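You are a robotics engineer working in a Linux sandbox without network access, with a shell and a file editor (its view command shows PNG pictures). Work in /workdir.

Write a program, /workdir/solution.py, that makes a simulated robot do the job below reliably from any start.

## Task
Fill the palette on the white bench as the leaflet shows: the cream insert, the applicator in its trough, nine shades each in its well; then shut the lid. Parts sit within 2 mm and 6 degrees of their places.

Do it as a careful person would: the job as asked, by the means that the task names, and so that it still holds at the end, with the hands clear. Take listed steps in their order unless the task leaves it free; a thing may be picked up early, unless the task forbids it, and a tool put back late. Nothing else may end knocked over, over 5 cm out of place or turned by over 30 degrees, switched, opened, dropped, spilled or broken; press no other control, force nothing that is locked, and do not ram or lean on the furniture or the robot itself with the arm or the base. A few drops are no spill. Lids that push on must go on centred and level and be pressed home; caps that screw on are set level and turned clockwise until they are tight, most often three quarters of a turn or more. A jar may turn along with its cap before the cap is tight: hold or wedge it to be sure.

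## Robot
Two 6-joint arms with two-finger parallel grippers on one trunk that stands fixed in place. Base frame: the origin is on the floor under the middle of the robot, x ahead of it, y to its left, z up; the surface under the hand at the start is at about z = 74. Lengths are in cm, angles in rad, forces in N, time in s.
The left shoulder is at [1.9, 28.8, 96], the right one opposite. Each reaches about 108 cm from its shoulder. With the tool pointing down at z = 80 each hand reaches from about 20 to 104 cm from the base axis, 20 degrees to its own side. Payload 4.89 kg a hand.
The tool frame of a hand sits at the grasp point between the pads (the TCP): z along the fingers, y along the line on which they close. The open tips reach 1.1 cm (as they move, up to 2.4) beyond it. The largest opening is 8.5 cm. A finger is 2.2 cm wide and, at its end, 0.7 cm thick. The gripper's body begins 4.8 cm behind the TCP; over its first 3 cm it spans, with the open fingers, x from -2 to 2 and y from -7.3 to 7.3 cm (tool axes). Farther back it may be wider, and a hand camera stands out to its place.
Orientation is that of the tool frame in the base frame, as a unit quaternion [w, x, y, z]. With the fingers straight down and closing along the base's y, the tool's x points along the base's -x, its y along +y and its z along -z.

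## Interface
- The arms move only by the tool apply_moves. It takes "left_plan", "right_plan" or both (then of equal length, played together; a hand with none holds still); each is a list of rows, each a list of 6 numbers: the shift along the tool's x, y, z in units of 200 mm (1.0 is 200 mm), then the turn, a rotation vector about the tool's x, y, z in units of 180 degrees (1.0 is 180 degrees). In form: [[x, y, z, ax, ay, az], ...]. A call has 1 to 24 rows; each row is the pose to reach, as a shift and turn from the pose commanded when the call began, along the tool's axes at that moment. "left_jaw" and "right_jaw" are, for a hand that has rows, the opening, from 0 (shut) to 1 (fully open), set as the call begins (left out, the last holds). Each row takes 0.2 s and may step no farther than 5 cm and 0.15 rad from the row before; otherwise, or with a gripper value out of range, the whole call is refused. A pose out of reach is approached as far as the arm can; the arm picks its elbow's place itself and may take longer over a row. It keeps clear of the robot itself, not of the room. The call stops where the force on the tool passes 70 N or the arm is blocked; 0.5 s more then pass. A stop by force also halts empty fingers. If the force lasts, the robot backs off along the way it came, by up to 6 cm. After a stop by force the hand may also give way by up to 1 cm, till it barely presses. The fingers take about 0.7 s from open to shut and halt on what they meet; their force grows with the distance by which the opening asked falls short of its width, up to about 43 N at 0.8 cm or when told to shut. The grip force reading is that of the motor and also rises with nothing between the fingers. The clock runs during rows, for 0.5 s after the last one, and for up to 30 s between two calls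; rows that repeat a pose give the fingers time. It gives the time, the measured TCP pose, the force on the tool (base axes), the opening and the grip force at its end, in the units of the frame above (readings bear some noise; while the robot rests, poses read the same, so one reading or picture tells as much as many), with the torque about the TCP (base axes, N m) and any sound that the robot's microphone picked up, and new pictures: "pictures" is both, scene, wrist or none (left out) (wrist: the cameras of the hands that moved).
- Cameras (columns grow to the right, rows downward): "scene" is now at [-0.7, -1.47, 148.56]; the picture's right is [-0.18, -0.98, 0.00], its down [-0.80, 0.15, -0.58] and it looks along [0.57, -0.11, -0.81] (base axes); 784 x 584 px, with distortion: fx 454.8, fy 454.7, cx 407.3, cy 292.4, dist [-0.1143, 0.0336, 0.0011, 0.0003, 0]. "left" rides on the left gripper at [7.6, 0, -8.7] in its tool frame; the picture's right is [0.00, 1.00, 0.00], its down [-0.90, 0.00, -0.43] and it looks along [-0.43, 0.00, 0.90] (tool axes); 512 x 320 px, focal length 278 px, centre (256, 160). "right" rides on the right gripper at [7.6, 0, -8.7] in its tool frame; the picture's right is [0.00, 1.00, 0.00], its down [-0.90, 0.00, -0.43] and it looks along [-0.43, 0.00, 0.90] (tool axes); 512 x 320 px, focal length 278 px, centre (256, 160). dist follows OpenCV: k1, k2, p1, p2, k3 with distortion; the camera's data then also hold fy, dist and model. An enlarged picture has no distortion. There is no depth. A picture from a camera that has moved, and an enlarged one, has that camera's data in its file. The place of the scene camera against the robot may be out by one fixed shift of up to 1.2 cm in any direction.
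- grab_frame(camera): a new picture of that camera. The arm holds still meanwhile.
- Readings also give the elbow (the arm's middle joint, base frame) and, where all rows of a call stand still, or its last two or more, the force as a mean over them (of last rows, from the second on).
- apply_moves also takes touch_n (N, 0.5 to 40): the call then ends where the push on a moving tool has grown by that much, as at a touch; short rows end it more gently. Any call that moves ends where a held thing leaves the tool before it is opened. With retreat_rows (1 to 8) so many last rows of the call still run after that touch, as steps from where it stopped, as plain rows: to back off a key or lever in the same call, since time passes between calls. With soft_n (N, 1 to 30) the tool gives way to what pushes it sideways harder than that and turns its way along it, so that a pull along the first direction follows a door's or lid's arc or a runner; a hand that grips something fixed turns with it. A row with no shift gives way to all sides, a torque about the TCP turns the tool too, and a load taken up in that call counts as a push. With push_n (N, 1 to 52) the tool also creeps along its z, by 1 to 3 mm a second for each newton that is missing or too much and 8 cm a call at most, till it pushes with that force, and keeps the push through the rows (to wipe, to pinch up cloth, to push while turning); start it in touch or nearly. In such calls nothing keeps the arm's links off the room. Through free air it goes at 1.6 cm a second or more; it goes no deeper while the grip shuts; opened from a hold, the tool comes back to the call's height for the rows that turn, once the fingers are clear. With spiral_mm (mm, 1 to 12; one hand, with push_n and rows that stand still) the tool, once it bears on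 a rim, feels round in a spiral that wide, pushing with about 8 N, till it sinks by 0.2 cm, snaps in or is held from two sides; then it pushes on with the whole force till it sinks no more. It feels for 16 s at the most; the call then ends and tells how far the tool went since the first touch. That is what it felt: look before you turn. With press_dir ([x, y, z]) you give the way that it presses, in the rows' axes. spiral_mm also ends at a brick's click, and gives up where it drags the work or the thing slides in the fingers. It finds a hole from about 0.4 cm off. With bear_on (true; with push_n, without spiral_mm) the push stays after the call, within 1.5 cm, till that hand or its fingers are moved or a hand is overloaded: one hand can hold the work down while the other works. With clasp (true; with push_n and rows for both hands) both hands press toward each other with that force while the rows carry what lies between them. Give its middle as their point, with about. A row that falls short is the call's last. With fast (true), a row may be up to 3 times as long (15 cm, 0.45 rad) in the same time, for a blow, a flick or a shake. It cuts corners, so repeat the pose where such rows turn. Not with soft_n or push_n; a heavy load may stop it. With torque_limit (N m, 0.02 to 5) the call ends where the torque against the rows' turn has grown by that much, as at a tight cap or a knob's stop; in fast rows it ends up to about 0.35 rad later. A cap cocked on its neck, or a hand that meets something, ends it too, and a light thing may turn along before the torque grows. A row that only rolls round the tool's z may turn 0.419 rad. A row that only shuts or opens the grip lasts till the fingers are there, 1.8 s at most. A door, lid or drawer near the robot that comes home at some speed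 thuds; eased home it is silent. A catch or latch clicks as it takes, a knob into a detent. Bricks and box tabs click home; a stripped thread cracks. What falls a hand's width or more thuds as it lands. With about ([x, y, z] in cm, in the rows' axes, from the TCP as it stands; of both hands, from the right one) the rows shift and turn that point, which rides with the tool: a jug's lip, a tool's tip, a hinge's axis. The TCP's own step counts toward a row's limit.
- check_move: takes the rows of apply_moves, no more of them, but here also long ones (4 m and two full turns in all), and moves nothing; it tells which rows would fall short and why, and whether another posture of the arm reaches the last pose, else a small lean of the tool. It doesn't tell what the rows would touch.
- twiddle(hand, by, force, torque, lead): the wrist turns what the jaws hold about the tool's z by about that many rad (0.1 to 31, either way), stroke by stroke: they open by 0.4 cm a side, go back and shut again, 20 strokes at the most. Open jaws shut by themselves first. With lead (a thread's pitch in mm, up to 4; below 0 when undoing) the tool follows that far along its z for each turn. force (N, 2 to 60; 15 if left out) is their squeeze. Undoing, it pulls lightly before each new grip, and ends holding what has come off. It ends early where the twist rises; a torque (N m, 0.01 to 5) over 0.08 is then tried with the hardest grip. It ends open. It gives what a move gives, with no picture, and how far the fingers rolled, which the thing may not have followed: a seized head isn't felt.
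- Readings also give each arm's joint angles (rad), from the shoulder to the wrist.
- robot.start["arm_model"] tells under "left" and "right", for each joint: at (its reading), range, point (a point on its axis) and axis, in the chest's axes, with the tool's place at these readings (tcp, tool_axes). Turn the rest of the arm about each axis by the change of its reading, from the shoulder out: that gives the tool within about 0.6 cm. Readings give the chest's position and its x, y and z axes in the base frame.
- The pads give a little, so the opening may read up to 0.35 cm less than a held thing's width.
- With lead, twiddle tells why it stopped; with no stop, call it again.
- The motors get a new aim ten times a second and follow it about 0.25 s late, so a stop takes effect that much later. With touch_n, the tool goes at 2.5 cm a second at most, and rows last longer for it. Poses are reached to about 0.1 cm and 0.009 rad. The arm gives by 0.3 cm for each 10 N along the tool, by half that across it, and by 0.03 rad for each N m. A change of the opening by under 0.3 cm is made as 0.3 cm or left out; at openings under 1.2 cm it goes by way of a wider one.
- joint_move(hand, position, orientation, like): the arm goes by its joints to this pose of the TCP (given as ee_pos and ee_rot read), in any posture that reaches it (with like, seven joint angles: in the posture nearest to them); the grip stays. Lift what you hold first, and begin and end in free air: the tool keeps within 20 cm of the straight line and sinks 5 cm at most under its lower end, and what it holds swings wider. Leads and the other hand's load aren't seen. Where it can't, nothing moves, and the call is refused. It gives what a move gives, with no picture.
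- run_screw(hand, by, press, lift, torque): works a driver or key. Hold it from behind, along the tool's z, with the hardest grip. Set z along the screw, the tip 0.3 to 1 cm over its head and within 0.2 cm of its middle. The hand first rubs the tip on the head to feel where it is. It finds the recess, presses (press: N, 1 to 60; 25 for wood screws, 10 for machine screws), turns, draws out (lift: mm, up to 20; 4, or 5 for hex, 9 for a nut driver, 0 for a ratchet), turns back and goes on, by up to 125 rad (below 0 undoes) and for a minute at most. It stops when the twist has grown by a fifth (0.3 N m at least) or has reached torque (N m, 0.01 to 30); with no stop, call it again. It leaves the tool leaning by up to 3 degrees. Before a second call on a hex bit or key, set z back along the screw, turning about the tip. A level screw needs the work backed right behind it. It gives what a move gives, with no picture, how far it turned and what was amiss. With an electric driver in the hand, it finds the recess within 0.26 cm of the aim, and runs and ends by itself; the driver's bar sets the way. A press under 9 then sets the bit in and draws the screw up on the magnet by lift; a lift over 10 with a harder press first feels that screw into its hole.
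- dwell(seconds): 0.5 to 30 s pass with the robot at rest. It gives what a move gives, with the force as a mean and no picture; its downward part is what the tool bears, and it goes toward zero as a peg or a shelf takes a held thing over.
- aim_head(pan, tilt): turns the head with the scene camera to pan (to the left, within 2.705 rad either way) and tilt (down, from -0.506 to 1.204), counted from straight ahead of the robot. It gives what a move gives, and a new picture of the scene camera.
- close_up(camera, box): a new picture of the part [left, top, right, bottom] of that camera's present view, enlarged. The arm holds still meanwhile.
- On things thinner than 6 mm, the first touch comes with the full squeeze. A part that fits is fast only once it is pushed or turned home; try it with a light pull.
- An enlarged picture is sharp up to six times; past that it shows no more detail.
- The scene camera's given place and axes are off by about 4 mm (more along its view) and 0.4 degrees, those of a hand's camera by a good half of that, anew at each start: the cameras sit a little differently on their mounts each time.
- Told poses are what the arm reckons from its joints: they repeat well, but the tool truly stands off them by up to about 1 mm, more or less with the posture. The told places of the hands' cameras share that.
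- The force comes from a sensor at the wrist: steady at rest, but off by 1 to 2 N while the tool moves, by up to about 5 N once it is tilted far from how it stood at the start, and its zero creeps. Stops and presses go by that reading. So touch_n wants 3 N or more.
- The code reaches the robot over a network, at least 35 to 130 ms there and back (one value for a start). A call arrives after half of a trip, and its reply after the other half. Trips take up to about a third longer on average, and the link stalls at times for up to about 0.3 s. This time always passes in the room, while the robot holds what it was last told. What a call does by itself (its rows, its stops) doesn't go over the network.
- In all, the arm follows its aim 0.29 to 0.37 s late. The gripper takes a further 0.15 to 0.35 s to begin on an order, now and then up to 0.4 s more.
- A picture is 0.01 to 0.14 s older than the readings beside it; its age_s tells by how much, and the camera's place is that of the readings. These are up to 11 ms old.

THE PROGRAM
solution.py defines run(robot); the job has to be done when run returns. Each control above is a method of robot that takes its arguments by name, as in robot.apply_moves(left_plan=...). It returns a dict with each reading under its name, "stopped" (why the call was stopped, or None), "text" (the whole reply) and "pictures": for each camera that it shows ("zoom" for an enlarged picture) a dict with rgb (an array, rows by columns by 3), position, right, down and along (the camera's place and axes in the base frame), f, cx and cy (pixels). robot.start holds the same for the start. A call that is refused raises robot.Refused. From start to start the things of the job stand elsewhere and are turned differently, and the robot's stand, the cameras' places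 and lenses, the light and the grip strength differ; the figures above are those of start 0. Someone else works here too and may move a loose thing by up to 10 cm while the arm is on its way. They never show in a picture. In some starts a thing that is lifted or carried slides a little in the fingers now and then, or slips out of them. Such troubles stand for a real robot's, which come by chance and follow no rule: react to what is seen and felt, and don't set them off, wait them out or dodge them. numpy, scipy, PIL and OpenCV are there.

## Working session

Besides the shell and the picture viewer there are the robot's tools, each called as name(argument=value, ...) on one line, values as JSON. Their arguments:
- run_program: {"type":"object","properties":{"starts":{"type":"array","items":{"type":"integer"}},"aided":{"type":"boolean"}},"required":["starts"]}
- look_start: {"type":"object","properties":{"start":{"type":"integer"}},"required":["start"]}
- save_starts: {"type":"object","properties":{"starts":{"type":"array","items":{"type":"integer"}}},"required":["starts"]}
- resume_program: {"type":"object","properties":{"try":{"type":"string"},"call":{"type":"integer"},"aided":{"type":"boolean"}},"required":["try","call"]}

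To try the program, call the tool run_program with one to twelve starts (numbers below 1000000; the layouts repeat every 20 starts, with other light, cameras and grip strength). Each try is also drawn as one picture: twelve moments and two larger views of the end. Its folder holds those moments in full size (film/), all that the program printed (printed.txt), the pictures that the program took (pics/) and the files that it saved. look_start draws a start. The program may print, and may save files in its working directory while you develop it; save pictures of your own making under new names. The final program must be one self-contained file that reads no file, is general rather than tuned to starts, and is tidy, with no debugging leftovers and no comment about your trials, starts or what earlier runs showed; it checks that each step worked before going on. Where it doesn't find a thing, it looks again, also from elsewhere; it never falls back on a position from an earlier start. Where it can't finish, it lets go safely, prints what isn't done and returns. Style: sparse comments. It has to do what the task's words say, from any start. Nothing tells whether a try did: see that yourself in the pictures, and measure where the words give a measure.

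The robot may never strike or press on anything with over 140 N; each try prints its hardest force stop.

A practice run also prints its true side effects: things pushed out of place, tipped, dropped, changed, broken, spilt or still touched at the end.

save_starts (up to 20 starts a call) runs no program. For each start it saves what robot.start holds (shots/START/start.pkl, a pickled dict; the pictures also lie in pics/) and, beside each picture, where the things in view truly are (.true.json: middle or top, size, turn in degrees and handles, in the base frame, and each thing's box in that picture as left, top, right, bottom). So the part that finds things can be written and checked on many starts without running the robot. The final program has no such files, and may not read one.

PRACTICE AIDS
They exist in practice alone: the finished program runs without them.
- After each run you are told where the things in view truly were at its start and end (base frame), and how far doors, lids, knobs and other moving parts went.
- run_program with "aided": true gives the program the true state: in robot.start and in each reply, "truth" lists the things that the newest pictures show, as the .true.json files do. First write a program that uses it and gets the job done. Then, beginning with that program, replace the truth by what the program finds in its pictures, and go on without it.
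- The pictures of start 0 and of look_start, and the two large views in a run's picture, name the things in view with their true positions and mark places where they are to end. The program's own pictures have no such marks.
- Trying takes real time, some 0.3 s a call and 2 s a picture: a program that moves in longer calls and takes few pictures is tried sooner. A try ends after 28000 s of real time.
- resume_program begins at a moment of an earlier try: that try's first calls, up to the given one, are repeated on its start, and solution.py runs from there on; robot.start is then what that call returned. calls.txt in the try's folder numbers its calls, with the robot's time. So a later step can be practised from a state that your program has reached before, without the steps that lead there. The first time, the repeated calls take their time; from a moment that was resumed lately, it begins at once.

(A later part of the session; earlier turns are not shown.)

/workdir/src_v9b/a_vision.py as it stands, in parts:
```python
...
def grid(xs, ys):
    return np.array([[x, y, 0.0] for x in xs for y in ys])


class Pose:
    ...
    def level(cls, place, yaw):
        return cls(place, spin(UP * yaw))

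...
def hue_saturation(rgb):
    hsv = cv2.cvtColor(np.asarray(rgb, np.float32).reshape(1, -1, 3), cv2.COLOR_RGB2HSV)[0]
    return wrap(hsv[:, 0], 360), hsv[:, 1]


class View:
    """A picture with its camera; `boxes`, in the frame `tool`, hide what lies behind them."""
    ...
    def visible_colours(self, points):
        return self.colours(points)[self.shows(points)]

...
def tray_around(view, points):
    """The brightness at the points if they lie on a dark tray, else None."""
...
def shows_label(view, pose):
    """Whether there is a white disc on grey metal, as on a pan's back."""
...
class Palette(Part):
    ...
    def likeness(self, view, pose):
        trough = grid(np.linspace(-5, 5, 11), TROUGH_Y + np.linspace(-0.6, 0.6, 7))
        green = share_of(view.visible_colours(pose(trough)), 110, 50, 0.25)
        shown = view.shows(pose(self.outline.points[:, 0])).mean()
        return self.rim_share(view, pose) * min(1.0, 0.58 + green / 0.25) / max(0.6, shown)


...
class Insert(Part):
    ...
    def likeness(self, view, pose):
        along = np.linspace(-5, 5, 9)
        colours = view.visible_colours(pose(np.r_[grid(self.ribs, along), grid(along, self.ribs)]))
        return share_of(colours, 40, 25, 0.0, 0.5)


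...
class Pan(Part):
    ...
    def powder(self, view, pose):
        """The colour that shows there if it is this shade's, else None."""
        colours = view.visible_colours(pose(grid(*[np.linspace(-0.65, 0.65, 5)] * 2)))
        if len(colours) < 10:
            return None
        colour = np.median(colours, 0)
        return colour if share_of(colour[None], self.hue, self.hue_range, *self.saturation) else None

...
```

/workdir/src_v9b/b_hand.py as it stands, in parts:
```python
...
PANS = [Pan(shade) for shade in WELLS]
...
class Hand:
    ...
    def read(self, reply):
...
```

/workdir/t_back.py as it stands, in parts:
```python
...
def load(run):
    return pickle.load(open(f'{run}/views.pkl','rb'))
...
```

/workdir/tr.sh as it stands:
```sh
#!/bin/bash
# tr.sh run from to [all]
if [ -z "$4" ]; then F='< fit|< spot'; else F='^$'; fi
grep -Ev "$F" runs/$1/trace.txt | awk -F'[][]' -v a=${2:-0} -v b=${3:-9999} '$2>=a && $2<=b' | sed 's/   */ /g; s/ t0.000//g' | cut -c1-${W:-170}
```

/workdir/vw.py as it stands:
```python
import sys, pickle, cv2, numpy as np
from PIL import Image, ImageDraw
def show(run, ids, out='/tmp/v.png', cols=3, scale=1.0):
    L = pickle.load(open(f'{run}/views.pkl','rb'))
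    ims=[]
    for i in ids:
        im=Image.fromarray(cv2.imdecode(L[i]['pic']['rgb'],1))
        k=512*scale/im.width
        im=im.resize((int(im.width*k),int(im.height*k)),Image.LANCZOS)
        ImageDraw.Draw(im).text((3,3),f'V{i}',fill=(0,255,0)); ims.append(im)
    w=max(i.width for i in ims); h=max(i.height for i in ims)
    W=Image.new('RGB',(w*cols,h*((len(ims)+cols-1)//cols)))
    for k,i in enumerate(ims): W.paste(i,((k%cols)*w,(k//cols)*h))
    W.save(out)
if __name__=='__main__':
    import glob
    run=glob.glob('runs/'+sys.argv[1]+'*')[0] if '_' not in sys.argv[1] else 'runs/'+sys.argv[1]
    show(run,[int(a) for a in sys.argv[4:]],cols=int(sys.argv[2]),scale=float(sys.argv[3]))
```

run_program(starts=[178,172,175,170,164,166], aided=true)

```text
start 178: the program ran to its end; ended at 1591 s after 881 calls; force stops 0; side effects: none; picture: runs/069_start178/film.png
truly, at the start (base frame, cm): papaya palette middle [63.8, -13.2, 74.6], turned -46.0 degrees; nine well insert middle [65.7, -42.3, 75.4], turned -83.0 degrees; square ivory matte pan middle [50.3, 20.6, 75.5], turned -77.0 degrees; round peach metallic pan middle [56.4, -43.3, 75.5], turned -83.0 degrees; square lemon shimmer pan middle [49.6, -37.3, 75.5], turned -83.0 degrees; square pink metallic pan middle [59.2, 8.7, 75.5], turned -77.0 degrees; round coral red matte pan middle [51.8, 14.0, 75.5], turned -77.0 degrees; square marigold satin pan middle [51.2, -50.8, 75.5], turned -83.0 degrees; square lilac matte pan middle [56.1, 21.9, 75.5], turned -77.0 degrees; round berry glitter pan middle [55.6, -36.6, 75.5], turned -83.0 degrees; round cocoa satin pan middle [53.3, 7.3, 75.5], turned -77.0 degrees; sponge applicator middle [67.1, 17.5, 75.6], turned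 -167.0 degrees; square fern shimmer pan middle [57.6, 15.3, 75.5], turned -77.0 degrees; left eyeshadow tray middle [61.2, 16.1, 74.8], turned -77.0 degrees; papaya palette lid middle [73.2, -4.2, 79.7], turned to 140.0 degrees (shut 0.0, open 140.0); square lagoon matte pan middle [57.1, -50.1, 75.5], turned -83.0 degrees
truly, at the end (base frame, cm): papaya palette middle [64.0, -12.1, 74.6], turned -50.0 degrees; nine well insert middle [64.8, -11.4, 74.9], turned 40.0 degrees; square ivory matte pan middle [65.3, -6.6, 74.9], turned 40.0 degrees; round peach metallic pan middle [67.4, -9.3, 74.9], turned -45.0 degrees; square lemon shimmer pan middle [69.5, -11.9, 74.9], turned -51.0 degrees; square pink metallic pan middle [62.6, -8.8, 74.9], turned -50.0 degrees; round coral red matte pan middle [64.7, -11.4, 74.9], turned -34.0 degrees; square marigold satin pan middle [66.9, -14.0, 74.9], turned -50.0 degrees; square lilac matte pan middle [60.0, -10.9, 74.9], turned -51.0 degrees; round berry glitter pan middle [62.2, -13.5, 74.9], turned -46.0 degrees; round cocoa satin pan middle [64.4, -16.1, 74.9], turned -31.0 degrees; sponge applicator middle [59.5, -15.7, 74.7], turned -139.0 degrees; round cobalt metallic pan middle [50.4, -44.0, 75.5], turned -83.0 degrees; square lagoon matte pan middle [57.1, -50.1, 75.5], turned -83.0 degrees; right eyeshadow tray middle [59.9, -42.9, 74.6], turned -83.0 degrees
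truly, parts that move: papaya palette lid turns from 0 (shut) to 140 (open) degrees: 140 at the start, 140 to 140 on the way, 140 at the end

start 172: the program ran to its end; ended at 2192 s after 1224 calls; force stops 0; side effects: none; picture: runs/069_start172/film.png
truly, at the start (base frame, cm): papaya palette middle [46.1, -6.2, 74.6], turned 85.0 degrees; nine well insert middle [51.8, -38.7, 75.4], turned -90.0 degrees; square ivory matte pan middle [33.8, 24.1, 75.5], turned -74.0 degrees; round peach metallic pan middle [42.4, -38.6, 75.5], turned -90.0 degrees; square lemon shimmer pan middle [36.4, -31.8, 75.5], turned -90.0 degrees; square pink metallic pan middle [43.3, 12.7, 75.5], turned -74.0 degrees; round coral red matte pan middle [35.7, 17.6, 75.5], turned -74.0 degrees; square marigold satin pan middle [36.4, -45.4, 75.5], turned -90.0 degrees; square lilac matte pan middle [39.5, 25.8, 75.5], turned -74.0 degrees; round berry glitter pan middle [42.4, -31.8, 75.5], turned -90.0 degrees; round cocoa satin pan middle [37.5, 11.0, 75.5], turned -74.0 degrees; sponge applicator middle [50.7, 21.9, 75.6], turned -164.0 degrees; leaflet middle [78.3, -1.7, 87.3], turned -87.0 degrees; square fern shimmer pan middle [41.4, 19.2, 75.5], turned -74.0 degrees; left eyeshadow tray middle [44.9, 20.2, 74.8], turned -74.0 degrees; papaya palette lid middle [33.2, -5.1, 79.7], turned to 140.0 degrees (shut 0.0, open 140.0)
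truly, at the end (base frame, cm): papaya palette middle [50.0, -4.9, 74.6], turned 96.0 degrees; nine well insert middle [49.0, -5.1, 74.9], turned 7.0 degrees; square ivory matte pan middle [46.0, -8.8, 74.9], turned 6.0 degrees; round peach metallic pan middle [45.6, -5.4, 74.9], turned -81.0 degrees; square lemon shimmer pan middle [45.2, -2.0, 74.9], turned -84.0 degrees; square pink metallic pan middle [49.3, -8.5, 74.9], turned -84.0 degrees; round coral red matte pan middle [49.0, -5.0, 74.9], turned -67.0 degrees; square marigold satin pan middle [48.5, -1.6, 74.9], turned -84.0 degrees; square lilac matte pan middle [52.8, -8.0, 74.9], turned -84.0 degrees; round berry glitter pan middle [52.4, -4.7, 74.9], turned -81.0 degrees; round cocoa satin pan middle [52.0, -1.3, 74.9], turned -66.0 degrees; sponge applicator middle [55.7, -4.3, 74.7], turned 8.0 degrees; square lagoon matte pan middle [42.4, -45.4, 75.5], turned -90.0 degrees; right eyeshadow tray middle [46.0, -38.6, 74.6], turned -90.0 degrees; round cobalt metallic pan middle [36.4, -38.6, 75.5], turned -90.0 degrees
truly, parts that move: papaya palette lid turns from 0 (shut) to 140 (open) degrees: 140 at the start, 140 to 140 on the way, 140 at the end

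start 175: the program ran to its end; ended at 1975 s after 1094 calls; force stops 0; side effects: none; picture: runs/069_start175/film.png
truly, at the start (base frame, cm): papaya palette middle [56.7, -2.5, 74.6], turned -62.0 degrees; nine well insert middle [68.0, -32.5, 75.4], turned -92.0 degrees; square ivory matte pan middle [52.7, 35.0, 75.5], turned -91.0 degrees; round peach metallic pan middle [58.6, -32.2, 75.5], turned -92.0 degrees; square lemon shimmer pan middle [52.8, -25.3, 75.5], turned -92.0 degrees; square pink metallic pan middle [58.3, 21.3, 75.5], turned -91.0 degrees; round coral red matte pan middle [52.5, 28.2, 75.5], turned -91.0 degrees; square marigold satin pan middle [52.5, -38.9, 75.5], turned -92.0 degrees; square lilac matte pan middle [58.7, 34.9, 75.5], turned -91.0 degrees; round berry glitter pan middle [58.8, -25.5, 75.5], turned -92.0 degrees; round cocoa satin pan middle [52.3, 21.4, 75.5], turned -91.0 degrees; sponge applicator middle [68.2, 27.8, 75.6], turned 179.0 degrees; round cobalt metallic pan middle [52.6, -32.1, 75.5], turned -92.0 degrees; square lagoon matte pan middle [58.5, -39.0, 75.5], turned -92.0 degrees; right eyeshadow tray middle [62.2, -32.3, 74.6], turned -92.0 degrees; papaya palette lid middle [68.1, 3.5, 79.7], turned to 140.0 degrees (shut 0.0, open 140.0)
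truly, at the end (base frame, cm): papaya palette middle [54.3, -1.1, 74.6], turned -53.0 degrees; nine well insert middle [55.1, -0.5, 74.9], turned -143.0 degrees; square ivory matte pan middle [55.8, 4.2, 74.9], turned 37.0 degrees; round peach metallic pan middle [57.8, 1.5, 74.9], turned -53.0 degrees; square lemon shimmer pan middle [59.9, -1.1, 74.9], turned -53.0 degrees; square pink metallic pan middle [53.1, 2.2, 74.9], turned -53.0 degrees; round coral red matte pan middle [55.1, -0.4, 74.9], turned -52.0 degrees; square marigold satin pan middle [57.2, -3.1, 74.9], turned -53.0 degrees; square lilac matte pan middle [50.4, 0.2, 74.9], turned -55.0 degrees; round berry glitter pan middle [52.4, -2.4, 74.9], turned -54.0 degrees; round cocoa satin pan middle [54.5, -5.3, 74.9], turned -53.0 degrees; sponge applicator middle [49.8, -4.5, 74.7], turned -145.0 degrees; square lagoon matte pan middle [58.5, -39.0, 75.5], turned -92.0 degrees; round cobalt metallic pan middle [52.6, -32.1, 75.5], turned -92.0 degrees; square fern shimmer pan middle [58.5, 28.1, 75.5], turned -91.0 degrees; right eyeshadow tray middle [62.2, -32.3, 74.6], turned -92.0 degrees
truly, parts that move: papaya palette lid turns from 0 (shut) to 140 (open) degrees: 140 at the start, 140 to 140 on the way, 140 at the end

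start 170: the program ran to its end; ended at 3092 s after 1606 calls; force stops 0; side effects: none; picture: runs/069_start170/film.png
truly, at the start (base frame, cm): papaya palette middle [59.5, 4.8, 74.6], turned 111.0 degrees; nine well insert middle [62.9, -27.6, 75.4], turned -89.0 degrees; square ivory matte pan middle [46.6, 41.1, 75.5], turned -95.0 degrees; round peach metallic pan middle [53.5, -27.8, 75.5], turned -89.0 degrees; square lemon shimmer pan middle [47.4, -21.1, 75.5], turned -89.0 degrees; square pink metallic pan middle [51.3, 27.0, 75.5], turned -95.0 degrees; round coral red matte pan middle [46.0, 34.3, 75.5], turned -95.0 degrees; square marigold satin pan middle [47.6, -34.7, 75.5], turned -89.0 degrees; square lilac matte pan middle [52.6, 40.5, 75.5], turned -95.0 degrees; round berry glitter pan middle [53.4, -21.0, 75.5], turned -89.0 degrees; round cocoa satin pan middle [45.3, 27.5, 75.5], turned -95.0 degrees; sponge applicator middle [61.6, 32.8, 75.6], turned 175.0 degrees; left eyeshadow tray middle [55.5, 33.4, 74.8], turned -95.0 degrees; square fern shimmer pan middle [51.9, 33.7, 75.5], turned -95.0 degrees; round cobalt metallic pan middle [47.5, -27.9, 75.5], turned -89.0 degrees; square lagoon matte pan middle [53.6, -34.6, 75.5], turned -89.0 degrees
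truly, at the end (base frame, cm): papaya palette middle [64.4, -1.1, 74.6], turned 104.0 degrees; nine well insert middle [63.4, -1.3, 74.9], turned 14.0 degrees; square ivory matte pan middle [60.9, -5.5, 74.9], turned -76.0 degrees; round peach metallic pan middle [60.0, -2.2, 74.9], turned -75.0 degrees; square lemon shimmer pan middle [59.3, 1.1, 74.9], turned -75.0 degrees; square pink metallic pan middle [64.2, -4.5, 74.9], turned -76.0 degrees; round coral red matte pan middle [63.4, -1.2, 74.9], turned -75.0 degrees; square marigold satin pan middle [62.5, 2.1, 74.9], turned -76.0 degrees; square lilac matte pan middle [67.5, -3.8, 74.9], turned -76.0 degrees; round berry glitter pan middle [66.6, -0.5, 74.9], turned -76.0 degrees; round cocoa satin pan middle [65.8, 2.8, 74.9], turned -72.0 degrees; sponge applicator middle [69.9, 0.4, 74.7], turned -166.0 degrees; square lagoon matte pan middle [53.6, -34.6, 75.5], turned -89.0 degrees; square fern shimmer pan middle [51.9, 33.7, 75.5], turned -95.0 degrees; left eyeshadow tray middle [55.5, 33.4, 74.8], turned -95.0 degrees; round cobalt metallic pan middle [47.5, -27.9, 75.5], turned -89.0 degrees
truly, parts that move: papaya palette lid turns from 0 (shut) to 140 (open) degrees: 140 at the start, 140 to 140 on the way, 140 at the end
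Stopped: the cocoa can't be picked up. Not done: cocoa, lid.

start 164: the program ran to its end; ended at 2057 s after 1128 calls; force stops 0; side effects: none; picture: runs/069_start164/film.png
truly, at the start (base frame, cm): papaya palette middle [47.7, -8.8, 74.6], turned -90.0 degrees; nine well insert middle [62.4, -33.0, 75.4], turned -81.0 degrees; square ivory matte pan middle [43.3, 24.1, 75.5], turned -79.0 degrees; round peach metallic pan middle [53.1, -34.5, 75.5], turned -81.0 degrees; square lemon shimmer pan middle [46.1, -28.8, 75.5], turned -81.0 degrees; square pink metallic pan middle [51.8, 11.9, 75.5], turned -79.0 degrees; round coral red matte pan middle [44.6, 17.5, 75.5], turned -79.0 degrees; square marigold satin pan middle [48.3, -42.2, 75.5], turned -81.0 degrees; square lilac matte pan middle [49.2, 25.3, 75.5], turned -79.0 degrees; round berry glitter pan middle [52.0, -27.8, 75.5], turned -81.0 degrees; round cocoa satin pan middle [45.9, 10.8, 75.5], turned -79.0 degrees; sponge applicator middle [60.0, 20.5, 75.6], turned -169.0 degrees; square fern shimmer pan middle [50.5, 18.6, 75.5], turned -79.0 degrees; left eyeshadow tray middle [54.0, 19.3, 74.8], turned -79.0 degrees; papaya palette lid middle [60.6, -8.9, 79.7], turned to 140.0 degrees (shut 0.0, open 140.0); square lagoon matte pan middle [54.2, -41.2, 75.5], turned -81.0 degrees
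truly, at the end (base frame, cm): papaya palette middle [46.7, -5.3, 74.6], turned -88.0 degrees; nine well insert middle [47.7, -5.2, 74.9], turned 2.0 degrees; square ivory matte pan middle [51.0, -1.8, 74.9], turned -88.0 degrees; round peach metallic pan middle [51.1, -5.2, 74.9], turned -75.0 degrees; square lemon shimmer pan middle [51.3, -8.5, 74.9], turned -88.0 degrees; square pink metallic pan middle [47.6, -1.9, 74.9], turned -88.0 degrees; round coral red matte pan middle [47.8, -5.2, 74.9], turned -77.0 degrees; square marigold satin pan middle [47.9, -8.6, 74.9], turned -88.0 degrees; square lilac matte pan middle [44.2, -2.0, 74.9], turned 2.0 degrees; round berry glitter pan middle [44.3, -5.4, 74.9], turned -69.0 degrees; round cocoa satin pan middle [44.4, -8.8, 74.9], turned -70.0 degrees; sponge applicator middle [40.9, -5.5, 74.7], turned 2.0 degrees; square lagoon matte pan middle [54.2, -41.2, 75.5], turned -81.0 degrees; round cobalt metallic pan middle [47.2, -35.5, 75.5], turned -81.0 degrees; right eyeshadow tray middle [56.7, -33.9, 74.6], turned -81.0 degrees
truly, parts that move: papaya palette lid turns from 0 (shut) to 140 (open) degrees: 140 at the start, 140 to 140 on the way, 140 at the end

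start 166: the program ran to its end; ended at 2102 s after 1148 calls; force stops 0; side effects: none; picture: runs/069_start166/film.png
truly, at the start (base frame, cm): papaya palette middle [50.5, -3.1, 74.6], turned -86.0 degrees; nine well insert middle [54.8, -32.5, 75.4], turned -85.0 degrees; square ivory matte pan middle [39.5, 29.2, 75.5], turned -89.0 degrees; round peach metallic pan middle [45.4, -33.3, 75.5], turned -85.0 degrees; square lemon shimmer pan middle [38.8, -27.1, 75.5], turned -85.0 degrees; square pink metallic pan middle [45.7, 15.7, 75.5], turned -89.0 degrees; round coral red matte pan middle [39.6, 22.4, 75.5], turned -89.0 degrees; square marigold satin pan middle [40.0, -40.6, 75.5], turned -85.0 degrees; square lilac matte pan middle [45.5, 29.3, 75.5], turned -89.0 degrees; round berry glitter pan middle [44.8, -26.6, 75.5], turned -85.0 degrees; round cocoa satin pan middle [39.7, 15.6, 75.5], turned -89.0 degrees; sponge applicator middle [55.3, 22.6, 75.6], turned -179.0 degrees; papaya palette lid middle [63.4, -2.2, 79.7], turned to 140.0 degrees (shut 0.0, open 140.0); square lagoon matte pan middle [46.0, -40.1, 75.5], turned -85.0 degrees; round cobalt metallic pan middle [39.4, -33.9, 75.5], turned -85.0 degrees; right eyeshadow tray middle [49.0, -33.0, 74.6], turned -85.0 degrees
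truly, at the end (base frame, cm): papaya palette middle [52.4, -7.1, 74.6], turned -86.0 degrees; nine well insert middle [53.5, -7.0, 74.9], turned 4.0 degrees; square ivory matte pan middle [56.7, -3.4, 74.9], turned -176.0 degrees; round peach metallic pan middle [56.8, -6.7, 74.9], turned -86.0 degrees; square lemon shimmer pan middle [57.2, -10.2, 74.9], turned -85.0 degrees; square pink metallic pan middle [53.3, -3.7, 74.9], turned -85.0 degrees; round coral red matte pan middle [53.5, -7.0, 74.9], turned -85.0 degrees; square marigold satin pan middle [53.7, -10.5, 74.9], turned -87.0 degrees; square lilac matte pan middle [49.9, -3.8, 74.9], turned -86.0 degrees; round berry glitter pan middle [50.0, -7.2, 74.9], turned -85.0 degrees; round cocoa satin pan middle [50.3, -10.6, 74.9], turned -86.0 degrees; sponge applicator middle [46.8, -7.6, 74.7], turned -177.0 degrees; square lagoon matte pan middle [46.0, -40.1, 75.5], turned -85.0 degrees; right eyeshadow tray middle [49.0, -33.0, 74.6], turned -85.0 degrees; round cobalt metallic pan middle [39.4, -33.9, 75.5], turned -85.0 degrees
truly, parts that move: papaya palette lid turns from 0 (shut) to 140 (open) degrees: 140 at the start, 140 to 140 on the way, 140 at the end
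```

```bash
cd /workdir; python3 sm.py 069 | grep -v END | cut -c1-420 | sed 's/OVER:[-+?]* //g'; python3 t_shoves.py 069 | awk '{print}' | sed 's/069_start//; s/lift //' | cut -c1-140 | head -75
```

```text
069_start164 l inse:g+ appl:g+ ivor:g-P+ peac:g-P+ lemo:g+ pink:g+ cora:g-P-P+ OVER:+--L-L++++++ mari:g-Pfff-Pfff-Pfff-Pfff-P-P+ OVER:+--R+++++++ lila:g[LOST@776]gf-P-P-P+ OVER:+--R+++-++++-+ berr:g-P+ coco:g-P+ OVER:++++-+-+++-+++
069_start166 l inse:g+ appl:g-R+ ivor:g-Pfff-Pfff-Pfff-Pfff-Pfff-Pfff-g+ peac:g-P+ lemo:g+ pink:g+ cora:g-P+ mari:g-Pff-P-Pfff-P+ OVER:+--R+++++++ lila:g+ berr:g-P+ coco:g-P+ OVER:++++-+-+++-+++
069_start170 l inse:g+ appl:g+ ivor:g-P+ peac:g+ lemo:g-Pfff-Pfff-Pf-P+ OVER:+--R-L-L++++ pink:g-P+ cora:g-P+ mari:g-P+ lila:g-P-P-P+ berr:g-P+ OVER:+?-R++++-+++++ coco:g-P-P-Pff-Pfff-Pf-Pfff-g[LOST@1194]+ OVER:+++++-+++++--P-Pff-Pfff? coco:[LOST@1352]G!G!G!G!G!G!G!G!G!G!G!G!G!G!G!G!G!G!G!G!
069_start172 l inse:g+ appl:g+ ivor:g+ peac:g-Pfff-Pfff-Pfff-Pfff-P-P+ lemo:g+ pink:g-P+ cora:g-P-P+ OVER:+?-R+++-+++ mari:g-P-P-Pfff-P-P+ OVER:+--R-L-L++++-+-+-+ lila:g-P-P+ berr:g-P+ OVER:+--L+++-+++-+-++ coco:g-P+ OVER:+++++++++++
069_start175 l inse:g+ appl:g+ ivor:g-P-Pfff-P+ OVER:+--L-L++ peac:g-Pfff-P-P-Pfff-P+ OVER:+--L-L-L-L++-+ lemo:g-P+ pink:g-P+ cora:g-P+ mari:g+ lila:g+ berr:g-P+ coco:g-P-P+ OVER:++++-+-++-+-+++
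069_start178 l inse:g-g+ appl:g+ ivor:g-P+ peac:g-P+ lemo:g+ pink:g+ cora:g-Pfff-P+ OVER:+--L-R-L+++-+-++ mari:g+ lila:g-P+ berr:g-P-P+ OVER:+--R++-+-+-+++++ coco:g-P+ OVER:++++-+-++++++
164 l ivory off -0.30 -0.00 z0.20 t0.10 close x low 0.00 [2.8, 0.2, -0.2] | moved 0.11 -0.4 True
164 r peach off  0.05 -0.18 z0.19 t0.12 close y low 0.00 [-0.1, 0.2, 0.0] | moved 0.04 0.0 True
164 l coral off -0.20  0.20 z0.27 t0.19 close x low 0.00 [-0.3, -0.4, -0.8] | moved 0.04 0.0 False
164 l coral off -0.01  0.41 z0.22 t0.15 close y low 0.02 [-0.3, -0.4, -0.5] | moved 0.44 -0.2 True
164 r marig off  0.40  0.01 z0.21 t0.13 close x low 0.00 [8.3, 7.8, 7.9, -0.2] | moved 0.83 0.1 False
164 r marig off  0.40  0.02 z0.21 t0.13 close x low 0.02 [9.9, 10.5, 8.4, -0.3] | moved 0.84 0.0 False
164 r marig off  0.41  0.02 z0.21 t0.13 close x low 0.04 [10.8, 11.2, 11.7, -0.1] | moved 0.89 0.0 False
164 r marig off  0.41  0.02 z0.21 t0.13 close x low 0.06 [13.2, 13.4, 12.7, -0.2] | moved 0.91 0.1 False
164 r marig off  0.41  0.02 z0.21 t0.13 close ? low 0.07 [] | moved 0.01 0.0 False
164 r marig off -0.12  0.03 z0.10 t0.22 close x low 0.07 [4.0, 3.8, 0.0] | moved 0.30 1.4 True
164 l lilac off -0.05  0.28 z0.20 t0.13 close y low 0.00 [0.5, -0.2, -1.1] | moved 0.37 0.6 False
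164 l lilac off -0.07  0.38 z0.21 t0.13 close y low 0.02 [0.0, -0.2, 0.0, -0.6] | moved 0.63 1.2 False
164 l lilac off -0.06  0.49 z0.19 t0.13 close y low 0.04 [0.6, 0.3, -0.4] | moved 0.18 -0.6 True
164 r berry off -0.24 -0.01 z0.18 t0.13 close x low 0.00 [0.7, 0.8, 0.7, 0.6] | moved 0.03 -0.5 True
164 l cocoa off -0.33 -0.06 z0.19 t0.14 close x low 0.00 [0.3, 0.7, -0.3] | moved 0.05 -0.1 True
166 l ivory off -0.34  0.04 z0.18 t0.12 close x low 0.00 [3.9, 5.2, 5.5, -0.4] | moved 0.96 -0.7 False
166 l ivory off -0.36  0.05 z0.18 t0.12 close x low 0.02 [6.7, 7.6, 7.7, -0.4] | moved 1.06 -0.4 False
166 l ivory off -0.37  0.05 z0.18 t0.12 close x low 0.04 [8.3, 6.9, 7.1, -0.2] | moved 0.96 -0.5 False
166 l ivory off -0.37  0.05 z0.19 t0.12 close x low 0.06 [6.4, 8.2, 8.0, -0.2] | moved 1.20 -0.4 False
166 l ivory off -0.38  0.05 z0.19 t0.13 close x low 0.07 [10.6, 10.4, 9.9, -0.3] | moved 1.06 -0.2 False
166 l ivory off -0.38  0.05 z0.18 t0.12 close x low 0.07 [9.7, 11.2, 11.1, 0.0] | moved 1.01 -0.1 False
166 r peach off  0.16 -0.23 z0.24 t0.16 close y low 0.00 [-0.7, -1.1, -1.0] | moved 0.04 -0.1 True
166 l coral off -0.14  0.22 z0.24 t0.18 close y low 0.00 [0.1, -0.2, -0.8] | moved 0.04 -0.1 True
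166 r marig off  0.22  0.04 z0.20 t0.12 close x low 0.00 [3.1, 2.3, -1.3] | moved 0.88 1.3 False
166 r marig off -0.14 -0.00 z0.13 t0.11 close y low 0.02 [-0.4, -1.1, -1.7] | moved 0.04 0.1 False
166 r marig off  0.40  0.05 z0.21 t0.12 close x low 0.04 [8.3, 9.2, 9.5, -1.2] | moved 0.93 0.1 False
166 r marig off -0.15  0.05 z0.12 t0.11 close y low 0.06 [-0.6, 2.0, -1.5] | moved 0.54 1.2 True
166 r berry off -0.21 -0.06 z0.19 t0.13 close x low 0.00 [-0.9, -1.1, -1.3] | moved 0.03 0.3 True
166 l cocoa off -0.37 -0.08 z0.19 t0.14 close x low 0.00 [0.0, 0.1, -0.1] | moved 0.04 -0.1 True
170 l ivory off  0.36 -0.15 z0.37 t0.04 close x low 0.00 [0.3, 0.4, -0.5] | moved 0.00 0.0 True
170 r lemon off -0.04  0.24 z0.21 t0.12 close y low 0.00 [6.6, 8.2, 8.4, -0.3] | moved 1.31 -1.2 False
170 r lemon off  0.03  0.20 z0.21 t0.12 close y low 0.02 [9.4, 9.2, 9.6, -0.5] | moved 1.02 -1.1 False
170 r lemon off  0.04 -0.15 z0.14 t0.17 close ? low 0.04 [] | moved 0.01 0.0 False
170 r lemon off  0.08  0.33 z0.21 t0.13 close ? low 0.06 [] | moved 0.45 -0.7 True
170 l pink  off  0.22 -0.02 z0.20 t0.13 close x low 0.00 [1.0, 0.5, 0.6] | moved 0.03 0.3 True
170 l coral off  0.07 -0.27 z0.13 t0.08 close y low 0.00 [0.6, 1.1, 0.2] | moved 0.05 -0.1 True
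170 r marig off -0.34 -0.07 z0.21 t0.12 close x low 0.00 [-0.1, -0.4, -0.4] | moved 0.08 -0.4 True
170 l lilac off  0.06 -0.28 z0.20 t0.13 close y low 0.00 [2.5, 5.0, 0.2] | moved 0.12 2.7 False
170 l lilac off -0.02 -0.29 z0.20 t0.13 close y low 0.02 [1.8, 3.5, -0.3] | moved 0.01 0.1 False
170 l lilac off  0.04 -0.21 z0.19 t0.12 close y low 0.04 [0.6, 0.2, 0.0] | moved 0.04 -0.1 True
170 r berry off  0.21 -0.08 z0.18 t0.12 close x low 0.00 [-0.2, -0.1, -0.6] | moved 0.01 0.0 True
170 l cocoa off  0.33 -0.02 z0.17 t0.14 close x low 0.00 [4.8, 6.3, 5.7, -0.1] | moved 0.82 -2.0 False
170 l cocoa off  0.31 -0.01 z0.16 t0.14 close x low 0.02 [6.1, 6.9, 7.3, -0.7] | moved 0.81 -0.9 False
170 l cocoa off  0.30 -0.02 z0.16 t0.14 close x low 0.04 [8.4, 7.8, 8.3, -0.2] | moved 0.88 -0.7 False
170 l cocoa off  0.29 -0.02 z0.16 t0.13 close x low 0.06 [10.5, 11.7, 11.8, 11.4, -0.1] | moved 0.94 -0.4 False
170 l cocoa off  0.28 -0.01 z0.17 t0.14 close x low 0.07 [11.3, 11.9, 12.5, -0.2] | moved 0.78 -0.4 False
170 l cocoa off  0.28 -0.01 z0.16 t0.14 close x low 0.07 [12.1, 12.1, 11.8, -0.6] | moved 0.96 -0.6 False
170 r cocoa off  0.28 -0.08 z0.17 t0.13 close x low 0.00 [5.8, 5.7, -0.6] | moved 0.61 -0.7 False
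170 r cocoa off  0.27 -0.08 z0.17 t0.12 close x low 0.02 [7.8, 6.5, 6.5, -0.2] | moved 0.82 -0.8 False
170 r cocoa off  0.27 -0.08 z0.17 t0.12 close x low 0.04 [7.7, 8.7, 9.1, -1.1] | moved 5.46 -0.4 True
172 r peach off -0.21  0.27 z0.26 t0.17 close y low 0.00 [4.8, 5.6, 5.9, 5.7, -1.0] | moved 0.92 0.0 False
172 r peach off -0.17  0.25 z0.25 t0.17 close y low 0.02 [7.5, 9.7, 9.6, 0.3] | moved 0.86 0.0 False
172 r peach off -0.14  0.22 z0.23 t0.15 close y low 0.04 [8.9, 10.8, 11.6, -1.1] | moved 0.88 -0.1 False
172 r peach off -0.10  0.22 z0.23 t0.14 close y low 0.06 [14.9, 15.8, 15.4, -0.9] | moved 1.08 -0.1 False
172 r peach off -0.08  0.26 z0.20 t0.12 close ? low 0.07 [] | moved 0.04 -0.2 False
172 r peach off -0.06  0.66 z0.22 t0.15 close ? low 0.07 [] | moved 0.03 0.0 True
172 l pink  off  0.17  0.03 z0.19 t0.12 close x low 0.00 [0.1, -0.1, 0.0] | moved 0.07 0.3 True
172 l coral off  0.19 -0.17 z0.24 t0.17 close x low 0.00 [0.3, 0.3, -0.6] | moved 0.01 0.0 False
172 l coral off -0.09 -0.57 z0.22 t0.15 close y low 0.02 [0.0, -0.2, -0.3] | moved 0.02 0.0 True
172 r marig off  0.15 -0.04 z0.15 t0.15 close y low 0.00 [-0.5, -0.1, -1.0] | moved 0.01 0.0 False
172 r marig off  0.16  0.07 z0.15 t0.14 close y low 0.02 [-0.4, -0.2, -0.3, -0.4] | moved 0.02 -0.7 False
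172 r marig off -0.58 -0.07 z0.23 t0.14 close x low 0.04 [0.5, -0.2, -0.9] | moved 0.84 1.2 False
172 r marig off  0.16 -0.04 z0.17 t0.16 close y low 0.06 [1.1, -0.5, -0.5] | moved 0.49 9.3 False
172 r marig off -0.47  0.06 z0.21 t0.13 close x low 0.07 [0.1, 1.9, 1.7, -0.5] | moved 0.18 2.7 True
172 l lilac off  0.01 -0.20 z0.19 t0.12 close y low 0.00 [0.2, 2.5, 4.4, 0.1] | moved 0.00 0.0 False
172 l lilac off  0.01 -0.16 z0.19 t0.12 close y low 0.02 [0.1, 0.4, 0.3] | moved 0.03 0.0 True
172 r berry off  0.15  0.02 z0.19 t0.13 close x low 0.00 [0.3, 0.4, 0.5, -0.6] | moved 0.01 0.0 True
172 l cocoa off  0.28 -0.09 z0.18 t0.13 close x low 0.00 [4.5, 6.1, -0.1] | moved 0.63 -1.5 True
175 l ivory off  0.03  0.26 z0.18 t0.10 close y low 0.00 [2.7, 5.5, 4.7, 4.4, 0.1] | moved 0.58 0.4 False
175 l ivory off  0.01  0.42 z0.17 t0.12 close y low 0.02 [6.8, 6.1, 5.7, -0.3] | moved 1.06 0.4 False
175 l ivory off  0.05 -0.06 z0.01 t0.14 close y low 0.04 [-0.3, 0.0, -0.5] | moved 0.10 1.0 True
175 r peach off  0.20 -0.02 z0.19 t0.12 close x low 0.00 [-0.6, -0.6, -0.5, -0.8] | moved 1.06 3.0 False
175 r peach off  0.41  0.01 z0.20 t0.13 close x low 0.02 [0.3, -0.3, 0.3, -0.6] | moved 0.50 1.1 False
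175 r peach off  0.35 -0.00 z0.20 t0.13 close x low 0.04 [0.2, 0.2, 0.1] | moved 0.48 -0.1 False
175 r peach off  0.41 -0.04 z0.21 t0.13 close x low 0.06 [0.2, 0.7, -0.6] | moved 1.25 2.2 False
```

```bash
cd /workdir && W=200 ./tr.sh 069_start170 1285 1375 | grep -v "stroke\|settle\|jaw\|VARIANT" | sed 's/(<[^)]*)/(..)/' | cut -c1-170 | head -70
```

```text
[1288] < find_place right V331 cocoa -> <65.44 3.64 75.03 y105.0>
[1288] < find_place right V332 cocoa -> <65.46 3.59 75.03 y104.9>
[1288] < find_place right V333 cocoa -> <65.45 3.58 75.03 y104.8>
[1288] < measure cocoa (V331 V332 V333) (..) (0.20 0.20 0.30 0.10 0.10 0.05) 0.20 0.01 -> (<65.46 3.88 75.20 y104.9 t0.124> 1.00)
[1288] < check right cocoa (V331 V332 V333) -> <65.46 3.88 75.20 y104.9 t0.124>
[1288] < is_seated right cocoa <65.46 3.88 75.20 y104.9 t0.124> -> False
[1288] > shove_home right cocoa <65.46 3.88 75.20 y104.9 t0.124> <65.45 3.60 75.03 y104.9> 0.04
[1291] < find_place right V334 cocoa -> <65.48 3.60 75.03 y104.8>
[1299] < feel_to right <65.48 3.95 77.49 y14.9 t0.001> 0.10 -> False
[1311] < shove_home
[1319] < find_place right V335 cocoa -> None
[1319] < find_place right V336 cocoa -> None
[1319] < find_place right V337 cocoa -> None
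[1321] < measure_palette right -> V338
[1327] < find_place right V339 cocoa -> <65.75 2.76 75.03 y104.7>
[1327] < find_place right V340 cocoa -> <65.76 2.72 75.03 y104.6>
[1327] < find_place right V341 cocoa -> <65.74 2.71 75.03 y104.5>
[1327] < measure cocoa (V339 V340 V341) (..) (0.20 0.20 0.30 0.10 0.10 0.05) 0.20 0.01 -> (None 0.00)
[1327] < measure cocoa (V339 V340 V341) () (0.30 0.30 0.60 0.20 0.20 0.10) 0.30 0.01 -> (None 0.00)
[1327] < check right cocoa (V339 V340 V341) -> None
[1327] < go_over -> None
[1327] > go_over 
[1333] < find_place right V342 insert -> <63.28 -1.43 74.97 y104.6 t0.001>
[1333] < find_place right V343 insert -> <63.25 -1.45 74.99 y104.6 t0.001>
[1333] < find_place right V344 insert -> <63.28 -1.41 74.98 y104.5 t0.001>
[1333] < measure insert (V342 V343 V344) (..) (0.20 0.20 0.30 0.10 0.10 0.05) 0.20 0.01 -> (<63.31 -1.41 75.04 y104.6 t0.004> 0.99)
[1333] < check right insert (V342 V343 V344) -> <63.31 -1.41 75.04 y104.6 t0.004>
[1333] < is_seated right insert <63.31 -1.41 75.04 y104.6 t0.004> -> True
[1333] < check right applicator (V342 V343 V344) -> <69.82 0.27 74.68 y104.0>
[1333] < is_seated right applicator <69.82 0.27 74.68 y104.0> -> True
[1333] < measure ivory (V342 V343 V344) (..) (0.20 0.20 0.30 0.10 0.10 0.05) 0.20 0.01 -> (<60.88 -5.54 75.01 y104.5 t0.006> 1.00)
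[1333] < check right ivory (V342 V343 V344) -> <60.88 -5.54 75.01 y104.5 t0.006>
[1333] < is_seated right ivory <60.88 -5.54 75.01 y104.5 t0.006> -> True
[1333] < measure peach (V342 V343 V344) (..) (0.20 0.20 0.30 0.10 0.10 0.05) 0.20 0.01 -> (<60.01 -2.31 75.08 y104.7 t0.009> 0.83)
[1333] < check right peach (V342 V343 V344) -> <60.01 -2.31 75.08 y104.7 t0.009>
[1333] < is_seated right peach <60.01 -2.31 75.08 y104.7 t0.009> -> True
[1333] < measure lemon (V342 V343 V344) (..) (0.20 0.20 0.30 0.10 0.10 0.05) 0.20 0.01 -> (<59.24 1.02 75.15 y103.7 t0.043> 0.86)
[1333] < check right lemon (V342 V343 V344) -> <59.24 1.02 75.15 y103.7 t0.043>
[1333] < is_seated right lemon <59.24 1.02 75.15 y103.7 t0.043> -> True
[1333] < measure pink (V342 V343 V344) (..) (0.20 0.20 0.30 0.10 0.10 0.05) 0.20 0.01 -> (<64.06 -4.72 75.18 y104.3 t0.048> 0.81)
[1333] < check right pink (V342 V343 V344) -> <64.06 -4.72 75.18 y104.3 t0.048>
[1333] < is_seated right pink <64.06 -4.72 75.18 y104.3 t0.048> -> False
[1339] < find_place right V345 pink -> <64.18 -4.69 75.04 y104.6>
[1339] < find_place right V346 pink -> <64.18 -4.70 75.03 y104.5>
[1339] < find_place right V347 pink -> <64.17 -4.67 75.03 y104.6>
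[1339] < measure pink (V345 V346 V347) (..) (0.20 0.20 0.30 0.10 0.10 0.05) 0.20 0.01 -> (<64.10 -4.68 75.09 y104.6 t0.004> 1.00)
[1339] < check right pink (V345 V346 V347) -> <64.10 -4.68 75.09 y104.6 t0.004>
[1339] < is_seated right pink <64.10 -4.68 75.09 y104.6 t0.004> -> True
[1339] < measure coral (V342 V343 V344) (..) (0.20 0.20 0.30 0.10 0.10 0.05) 0.20 0.01 -> (<63.28 -1.37 75.08 y104.6 t0.009> 0.96)
[1339] < check right coral (V342 V343 V344) -> <63.28 -1.37 75.08 y104.6 t0.009>
[1339] < is_seated right coral <63.28 -1.37 75.08 y104.6 t0.009> -> True
[1339] < measure marigold (V342 V343 V344) (..) (0.20 0.20 0.30 0.10 0.10 0.05) 0.20 0.01 -> (<62.50 1.88 75.12 y104.6 t0.022> 0.92)
[1339] < check right marigold (V342 V343 V344) -> <62.50 1.88 75.12 y104.6 t0.022>
[1339] < is_seated right marigold <62.50 1.88 75.12 y104.6 t0.022> -> True
[1339] < measure lilac (V342 V343 V344) (..) (0.20 0.20 0.30 0.10 0.10 0.05) 0.20 0.01 -> (<67.51 -3.80 75.14 y105.2 t0.050> 0.92)
[1339] < check right lilac (V342 V343 V344) -> <67.51 -3.80 75.14 y105.2 t0.050>
[1339] < is_seated right lilac <67.51 -3.80 75.14 y105.2 t0.050> -> True
[1339] < measure berry (V342 V343 V344) (..) (0.20 0.20 0.30 0.10 0.10 0.05) 0.20 0.01 -> (<66.70 -0.60 75.09 y104.6 t0.005> 1.00)
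[1339] < check right berry (V342 V343 V344) -> <66.70 -0.60 75.09 y104.6 t0.005>
[1339] < is_seated right berry <66.70 -0.60 75.09 y104.6 t0.005> -> True
[1339] < go_over -> None
[1339] > fill cocoa True
[1340] > locate left cocoa -1.31 True
[1346] < measure cocoa (V348 V349 V350) (<65.69 3.46 74.47 y0.0> <65.66 3.22 75.07 y0.0> <65.63 2.98 75.67 y0.0> <65.69 3.35 74.47 y0.0 t0.550> <65.66 3.12 75.07 y0.0 t0.
[1346] < locate -> (V348 V349 V350)
[1349] < measure cocoa (V348 V349 V350 V351) (..) -> (<65.66 3.17 75.29 y-0.0 t0.126> 1.00)
[1349] < on_perch left cocoa V351 <65.66 3.17 75.29 y-0.0 t0.126> -> <65.66 3.17 75.29 y-0.0 t0.126>
[1351] < feel_to left <65.54 3.55 77.28 y-75.0> -> True
[1352] !! stopped in row 3 (left hand): the held thing left the tool; the commanded pose is now the measured one
[1353] < grip left cocoa <65.66 3.17 75.29 y-0.0 t0.126> <65.54 3.55 77.28 y-75.0> True -> None
```

```bash
cd /workdir && W=200 ./tr.sh 069_start170 1353 1410 | grep -v "stroke\|settle\|VARIANT" | sed 's/(<[^)]*)/(..)/' | grep "grip \|near\|on_perch\|jaw\|pinch" | cut -c1-150 | head -14; python3 vw.py 069_start170 4 0.6 332 339 340 341 349 351 353 355;  W=200 ./tr.sh 069_start170 1327 1327 all | cut -c1-170 | head -24
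```

```text
[1353] jaw 3.40 -> 3.39 0.00 lift -1.30 <65.50 3.48 77.65 y-75.0 t0.004>
[1353] < grip left cocoa <65.66 3.17 75.29 y-0.0 t0.126> <65.54 3.55 77.28 y-75.0> True -> None
[1364] < on_perch left cocoa V355 <65.81 2.95 75.10 y0.1 t0.018> -> <65.81 2.95 75.10 y0.1 t0.018>
[1366] < grip left cocoa <65.81 2.95 75.10 y0.1 t0.018> <65.81 2.93 77.09 y0.1> True -> None
[1377] < on_perch left cocoa V359 <65.81 2.95 75.11 y-0.3 t0.015> -> <65.81 2.95 75.11 y-0.3 t0.015>
[1379] < grip left cocoa <65.81 2.95 75.11 y-0.3 t0.015> <65.37 3.19 77.10 y-30.3> True -> None
[1390] < on_perch left cocoa V363 <65.81 2.94 75.11 y0.0 t0.020> -> <65.81 2.94 75.11 y0.0 t0.020>
[1392] < grip left cocoa <65.81 2.94 75.11 y0.0 t0.020> <65.81 2.92 77.10 y30.0> False -> None
[1404] < on_perch left cocoa V367 <65.83 2.95 75.09 y1.6 t0.023> -> <65.83 2.95 75.09 y1.6 t0.023>
[1406] < grip left cocoa <65.83 2.95 75.09 y1.6 t0.023> <65.84 2.94 77.08 y61.6> False -> None
[1327] < fit (V339) <63.26 -1.48 74.98 y104.7> (0.15 0.15 0.01 0.00 0.00 0.01) -> (<63.32 -1.39 74.98 y104.7> 0.98)
[1327] < find_place right V339 cocoa -> <65.75 2.76 75.03 y104.7>
[1327] < fit (V340) <63.26 -1.48 74.98 y104.7> (0.15 0.15 0.01 0.00 0.00 0.01) -> (<63.33 -1.43 74.98 y104.6> 0.98)
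[1327] < find_place right V340 cocoa -> <65.76 2.72 75.03 y104.6>
[1327] < fit (V341) <63.26 -1.48 74.98 y104.7> (0.15 0.15 0.01 0.00 0.00 0.01) -> (<63.30 -1.43 74.98 y104.5> 0.98)
[1327] < find_place right V341 cocoa -> <65.74 2.71 75.03 y104.5>
[1327] < fit (V339 V340 V341) <65.75 2.73 75.03 y104.6> (0.20 0.20 0.30 0.10 0.10 0.05) 0.20 0.01 -> (<65.76 3.00 75.20 y104.6 t0.126> 1.00)
[1327] < measure cocoa (V339 V340 V341) (<65.75 2.73 75.03 y104.6>) (0.20 0.20 0.30 0.10 0.10 0.05) 0.20 0.01 -> (None 0.00)
[1327] < spot cocoa V339 [65.75 2.729 75.228] 1.50 -> None
[1327] < spot cocoa V340 [65.75 2.729 75.228] 1.50 -> None
[1327] < spot cocoa V341 [65.75 2.729 75.228] 1.50 -> None
[1327] < measure cocoa (V339 V340 V341) () (0.30 0.30 0.60 0.20 0.20 0.10) 0.30 0.01 -> (None 0.00)
[1327] < check right cocoa (V339 V340 V341) -> None
[1327] < go_over -> None
[1327] > go_over 
```

View /tmp/v.png

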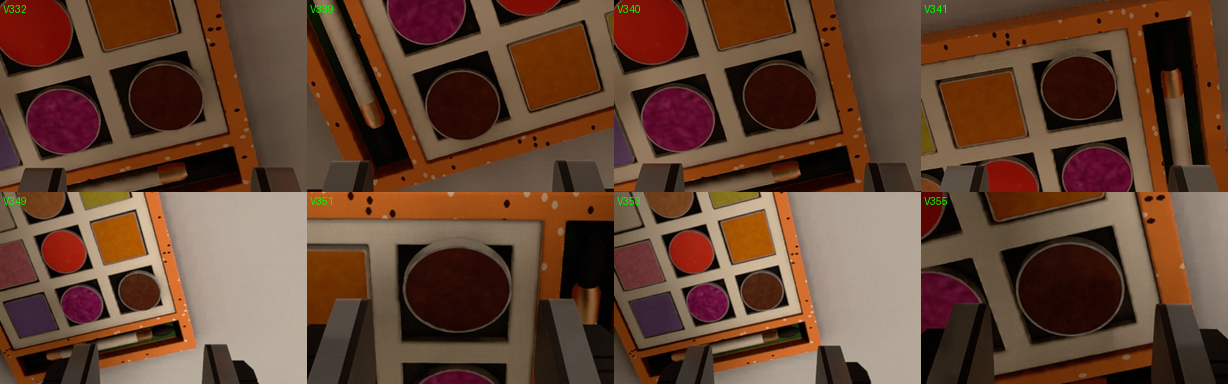

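```bash
cd /workdir && sed -n 18,33p src/a_vision.py; grep -n "def hue_saturation" -A14 src/a_vision.py; grep -n "class View" -A62 src/a_vision.py | sed -n 1,40p; cat > t_dark.py <<'E'
import pickle,cv2,numpy as np
exec(open('src/a_vision.py').read()+open('src/b_hand.py').read())
L=pickle.load(open('runs/069_start170/views.pkl','rb'))
def V(i):
    d=L[i]; p=dict(d['pic'],rgb=cv2.imdecode(d['pic']['rgb'],1))
    return View(p,d['white'],d['mount'],d['tool'] and Pose(*d['tool']),d['boxes'])
part=PANS[-1]
for ids,pose in (((331,332,333),Pose.level([65.46,3.88,75.2],0)),((339,340,341),Pose.level([65.76,3.0,75.2],0)),((348,349,350,351),Pose.level([65.66,3.17,75.29],0))):
  for i in ids:
    v=V(i); c=np.median(v.visible_colours(pose(grid(*[np.linspace(-0.65,0.65,5)]*2))),0)
    t=tray_around(v,pose(part.outline.points[:,0]*1.9))
    print(i,c.round(1),hue_saturation(c[None]),'powder',part.powder(v,pose) is not None,'label',shows_label(v,pose),'tray',t,'ratio',t and c.max()/t,'brightest',v.brightest,part.likeness(v,pose))
E
python3 t_dark.py
```

```text
LEAFLET = [["ivory", "peach", "lemon"], ["pink", "coral", "marigold"], ["lilac", "berry", "cocoa"]]

# Each shade's shape, hue with its leeway (degrees), saturation, and brightness over that of the tray.
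SHADES = {
    "ivory": ("square", 40, 25, (0.0, 0.4), (1.6, 99)),
    "peach": ("round", 26, 9, (0.45, 0.88), (1.45, 99)),
    "lemon": ("square", 52, 10, (0.55, 1.01), (1.2, 99)),
    "pink": ("square", -8, 14, (0.3, 0.7), (1.2, 99)),
    "coral": ("round", 3, 7, (0.55, 1.01), (1.45, 99)),
    "marigold": ("square", 33, 8, (0.8, 1.01), (1.2, 99)),
    "lilac": ("square", -92, 25, (0.2, 0.65), (1.2, 99)),
    "berry": ("round", -34, 20, (0.6, 1.01), (0.7, 99)),
    "cocoa": ("round", 19, 9, (0.45, 1.01), (0.4, 1.45)),
}

# The palette's frame lies in the middle of its rim's plane, with y toward the hinge.
154:def hue_saturation(rgb):
155-    hsv = cv2.cvtColor(np.asarray(rgb, np.float32).reshape(1, -1, 3), cv2.COLOR_RGB2HSV)[0]
156-    return wrap(hsv[:, 0], 360), hsv[:, 1]
157-
158-
159-class View:
160-    """A picture with its camera; `boxes`, in the frame `tool`, hide what lies behind them."""
161-
162-    def __init__(self, picture, white=None, mount=np.zeros(6), tool=None, boxes=None):
163-        self.white = white_of(picture["rgb"]) if white is None else white
164-        self.image = (picture["rgb"] / self.white).astype(np.float32)
165-        self.told = Pose(picture["position"], np.array([picture[k] for k in ("right", "down", "along")]).T)
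166-        self.camera = self.told.nudged(mount)
167-        self.focal, self.centre = picture["f"], np.array([picture["cx"], picture["cy"]]) - 0.5
168-        self.tool, self.boxes = tool, boxes
159:class View:
160-    """A picture with its camera; `boxes`, in the frame `tool`, hide what lies behind them."""
161-
162-    def __init__(self, picture, white=None, mount=np.zeros(6), tool=None, boxes=None):
163-        self.white = white_of(picture["rgb"]) if white is None else white
164-        self.image = (picture["rgb"] / self.white).astype(np.float32)
165-        self.told = Pose(picture["position"], np.array([picture[k] for k in ("right", "down", "along")]).T)
166-        self.camera = self.told.nudged(mount)
167-        self.focal, self.centre = picture["f"], np.array([picture["cx"], picture["cy"]]) - 0.5
168-        self.tool, self.boxes = tool, boxes
169-        self.brightest = np.percentile(self.image[::4, ::4].min(-1), 90)
170-        self.searches = {}
171-
172-    def pixels(self, points):
173-        q = self.camera.local(points)
174-        return self.focal * q[..., :2] / np.maximum(q[..., 2:], 1e-3) + self.centre
175-
176-    def density(self, point):
177-        return self.focal / np.linalg.norm(point - self.camera.p)
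178-
179-    def shows(self, points):
180-        pixels = self.pixels(points)
181-        seen = ((pixels > 1) & (pixels < np.array(self.image.shape[1::-1]) - 2)).all(-1)
182-        if self.boxes is not None:
183-            seen &= ~behind_boxes(self.tool.local(self.camera.p), self.tool.local(points), self.boxes)
184-        return seen
185-
186-    def colours(self, points, blur=0.0):
187-        image = cv2.GaussianBlur(self.image, (0, 0), blur) if blur > 0.4 else self.image
188-        pixels = self.pixels(points).astype(np.float32)
189-        rows = pixels.reshape(-1, pixels.shape[-2], 2)
190-        found = cv2.remap(image, rows[..., 0], rows[..., 1], cv2.INTER_LINEAR, borderMode=cv2.BORDER_REPLICATE)
191-        return found.reshape(*pixels.shape[:-1], 3)
192-
193-    def hidden_by(self, boxes):
194-        view = copy.copy(self)
195-        view.boxes, view.searches = np.r_[self.boxes, boxes], {}
196-        return view
197-
198-    def faces(self, pose):
331 [39.6 10.1  3.7] (array([10.76329], dtype=float32), array([0.9077756], dtype=float32)) powder True label False tray None ratio None brightest 97.578316 0.7
332 [34.8  8.   3.1] (array([9.289459], dtype=float32), array([0.912142], dtype=float32)) powder False label False tray None ratio None brightest 83.63856 0.0
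333 [36.1  8.4  3.4] (array([9.117722], dtype=float32), array([0.90442747], dtype=float32)) powder False label False tray None ratio None brightest 83.63856 0.0
339 [35.3  8.3  3.4] (array([9.353043], dtype=float32), array([0.90490663], dtype=float32)) powder False label False tray None ratio None brightest 91.77009 0.0
340 [36.1  9.   3.5] (array([10.075714], dtype=float32), array([0.90345305], dtype=float32)) powder True label False tray None ratio None brightest 89.44679 0.7
341 [37.2  9.1  3.7] (array([9.644302], dtype=float32), array([0.90113324], dtype=float32)) powder False label False tray None ratio None brightest 89.44679 0.0
348 [64.6 31.3 15.3] (array([19.540726], dtype=float32), array([0.7634797], dtype=float32)) powder True label False tray None ratio None brightest 156.2979 0.7
349 [66.6 30.8 14.3] (array([19.002869], dtype=float32), array([0.78536433], dtype=float32)) powder True label False tray None ratio None brightest 171.23082 0.7
350 [64.2 26.3 11.7] (array([16.656311], dtype=float32), array([0.81798136], dtype=float32)) powder True label False tray None ratio None brightest 171.23082 0.7
351 [34.3  8.   3.9] (array([8.012482], dtype=float32), array([0.8859179], dtype=float32)) powder False label False tray None ratio None brightest 91.63452 0.0
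```

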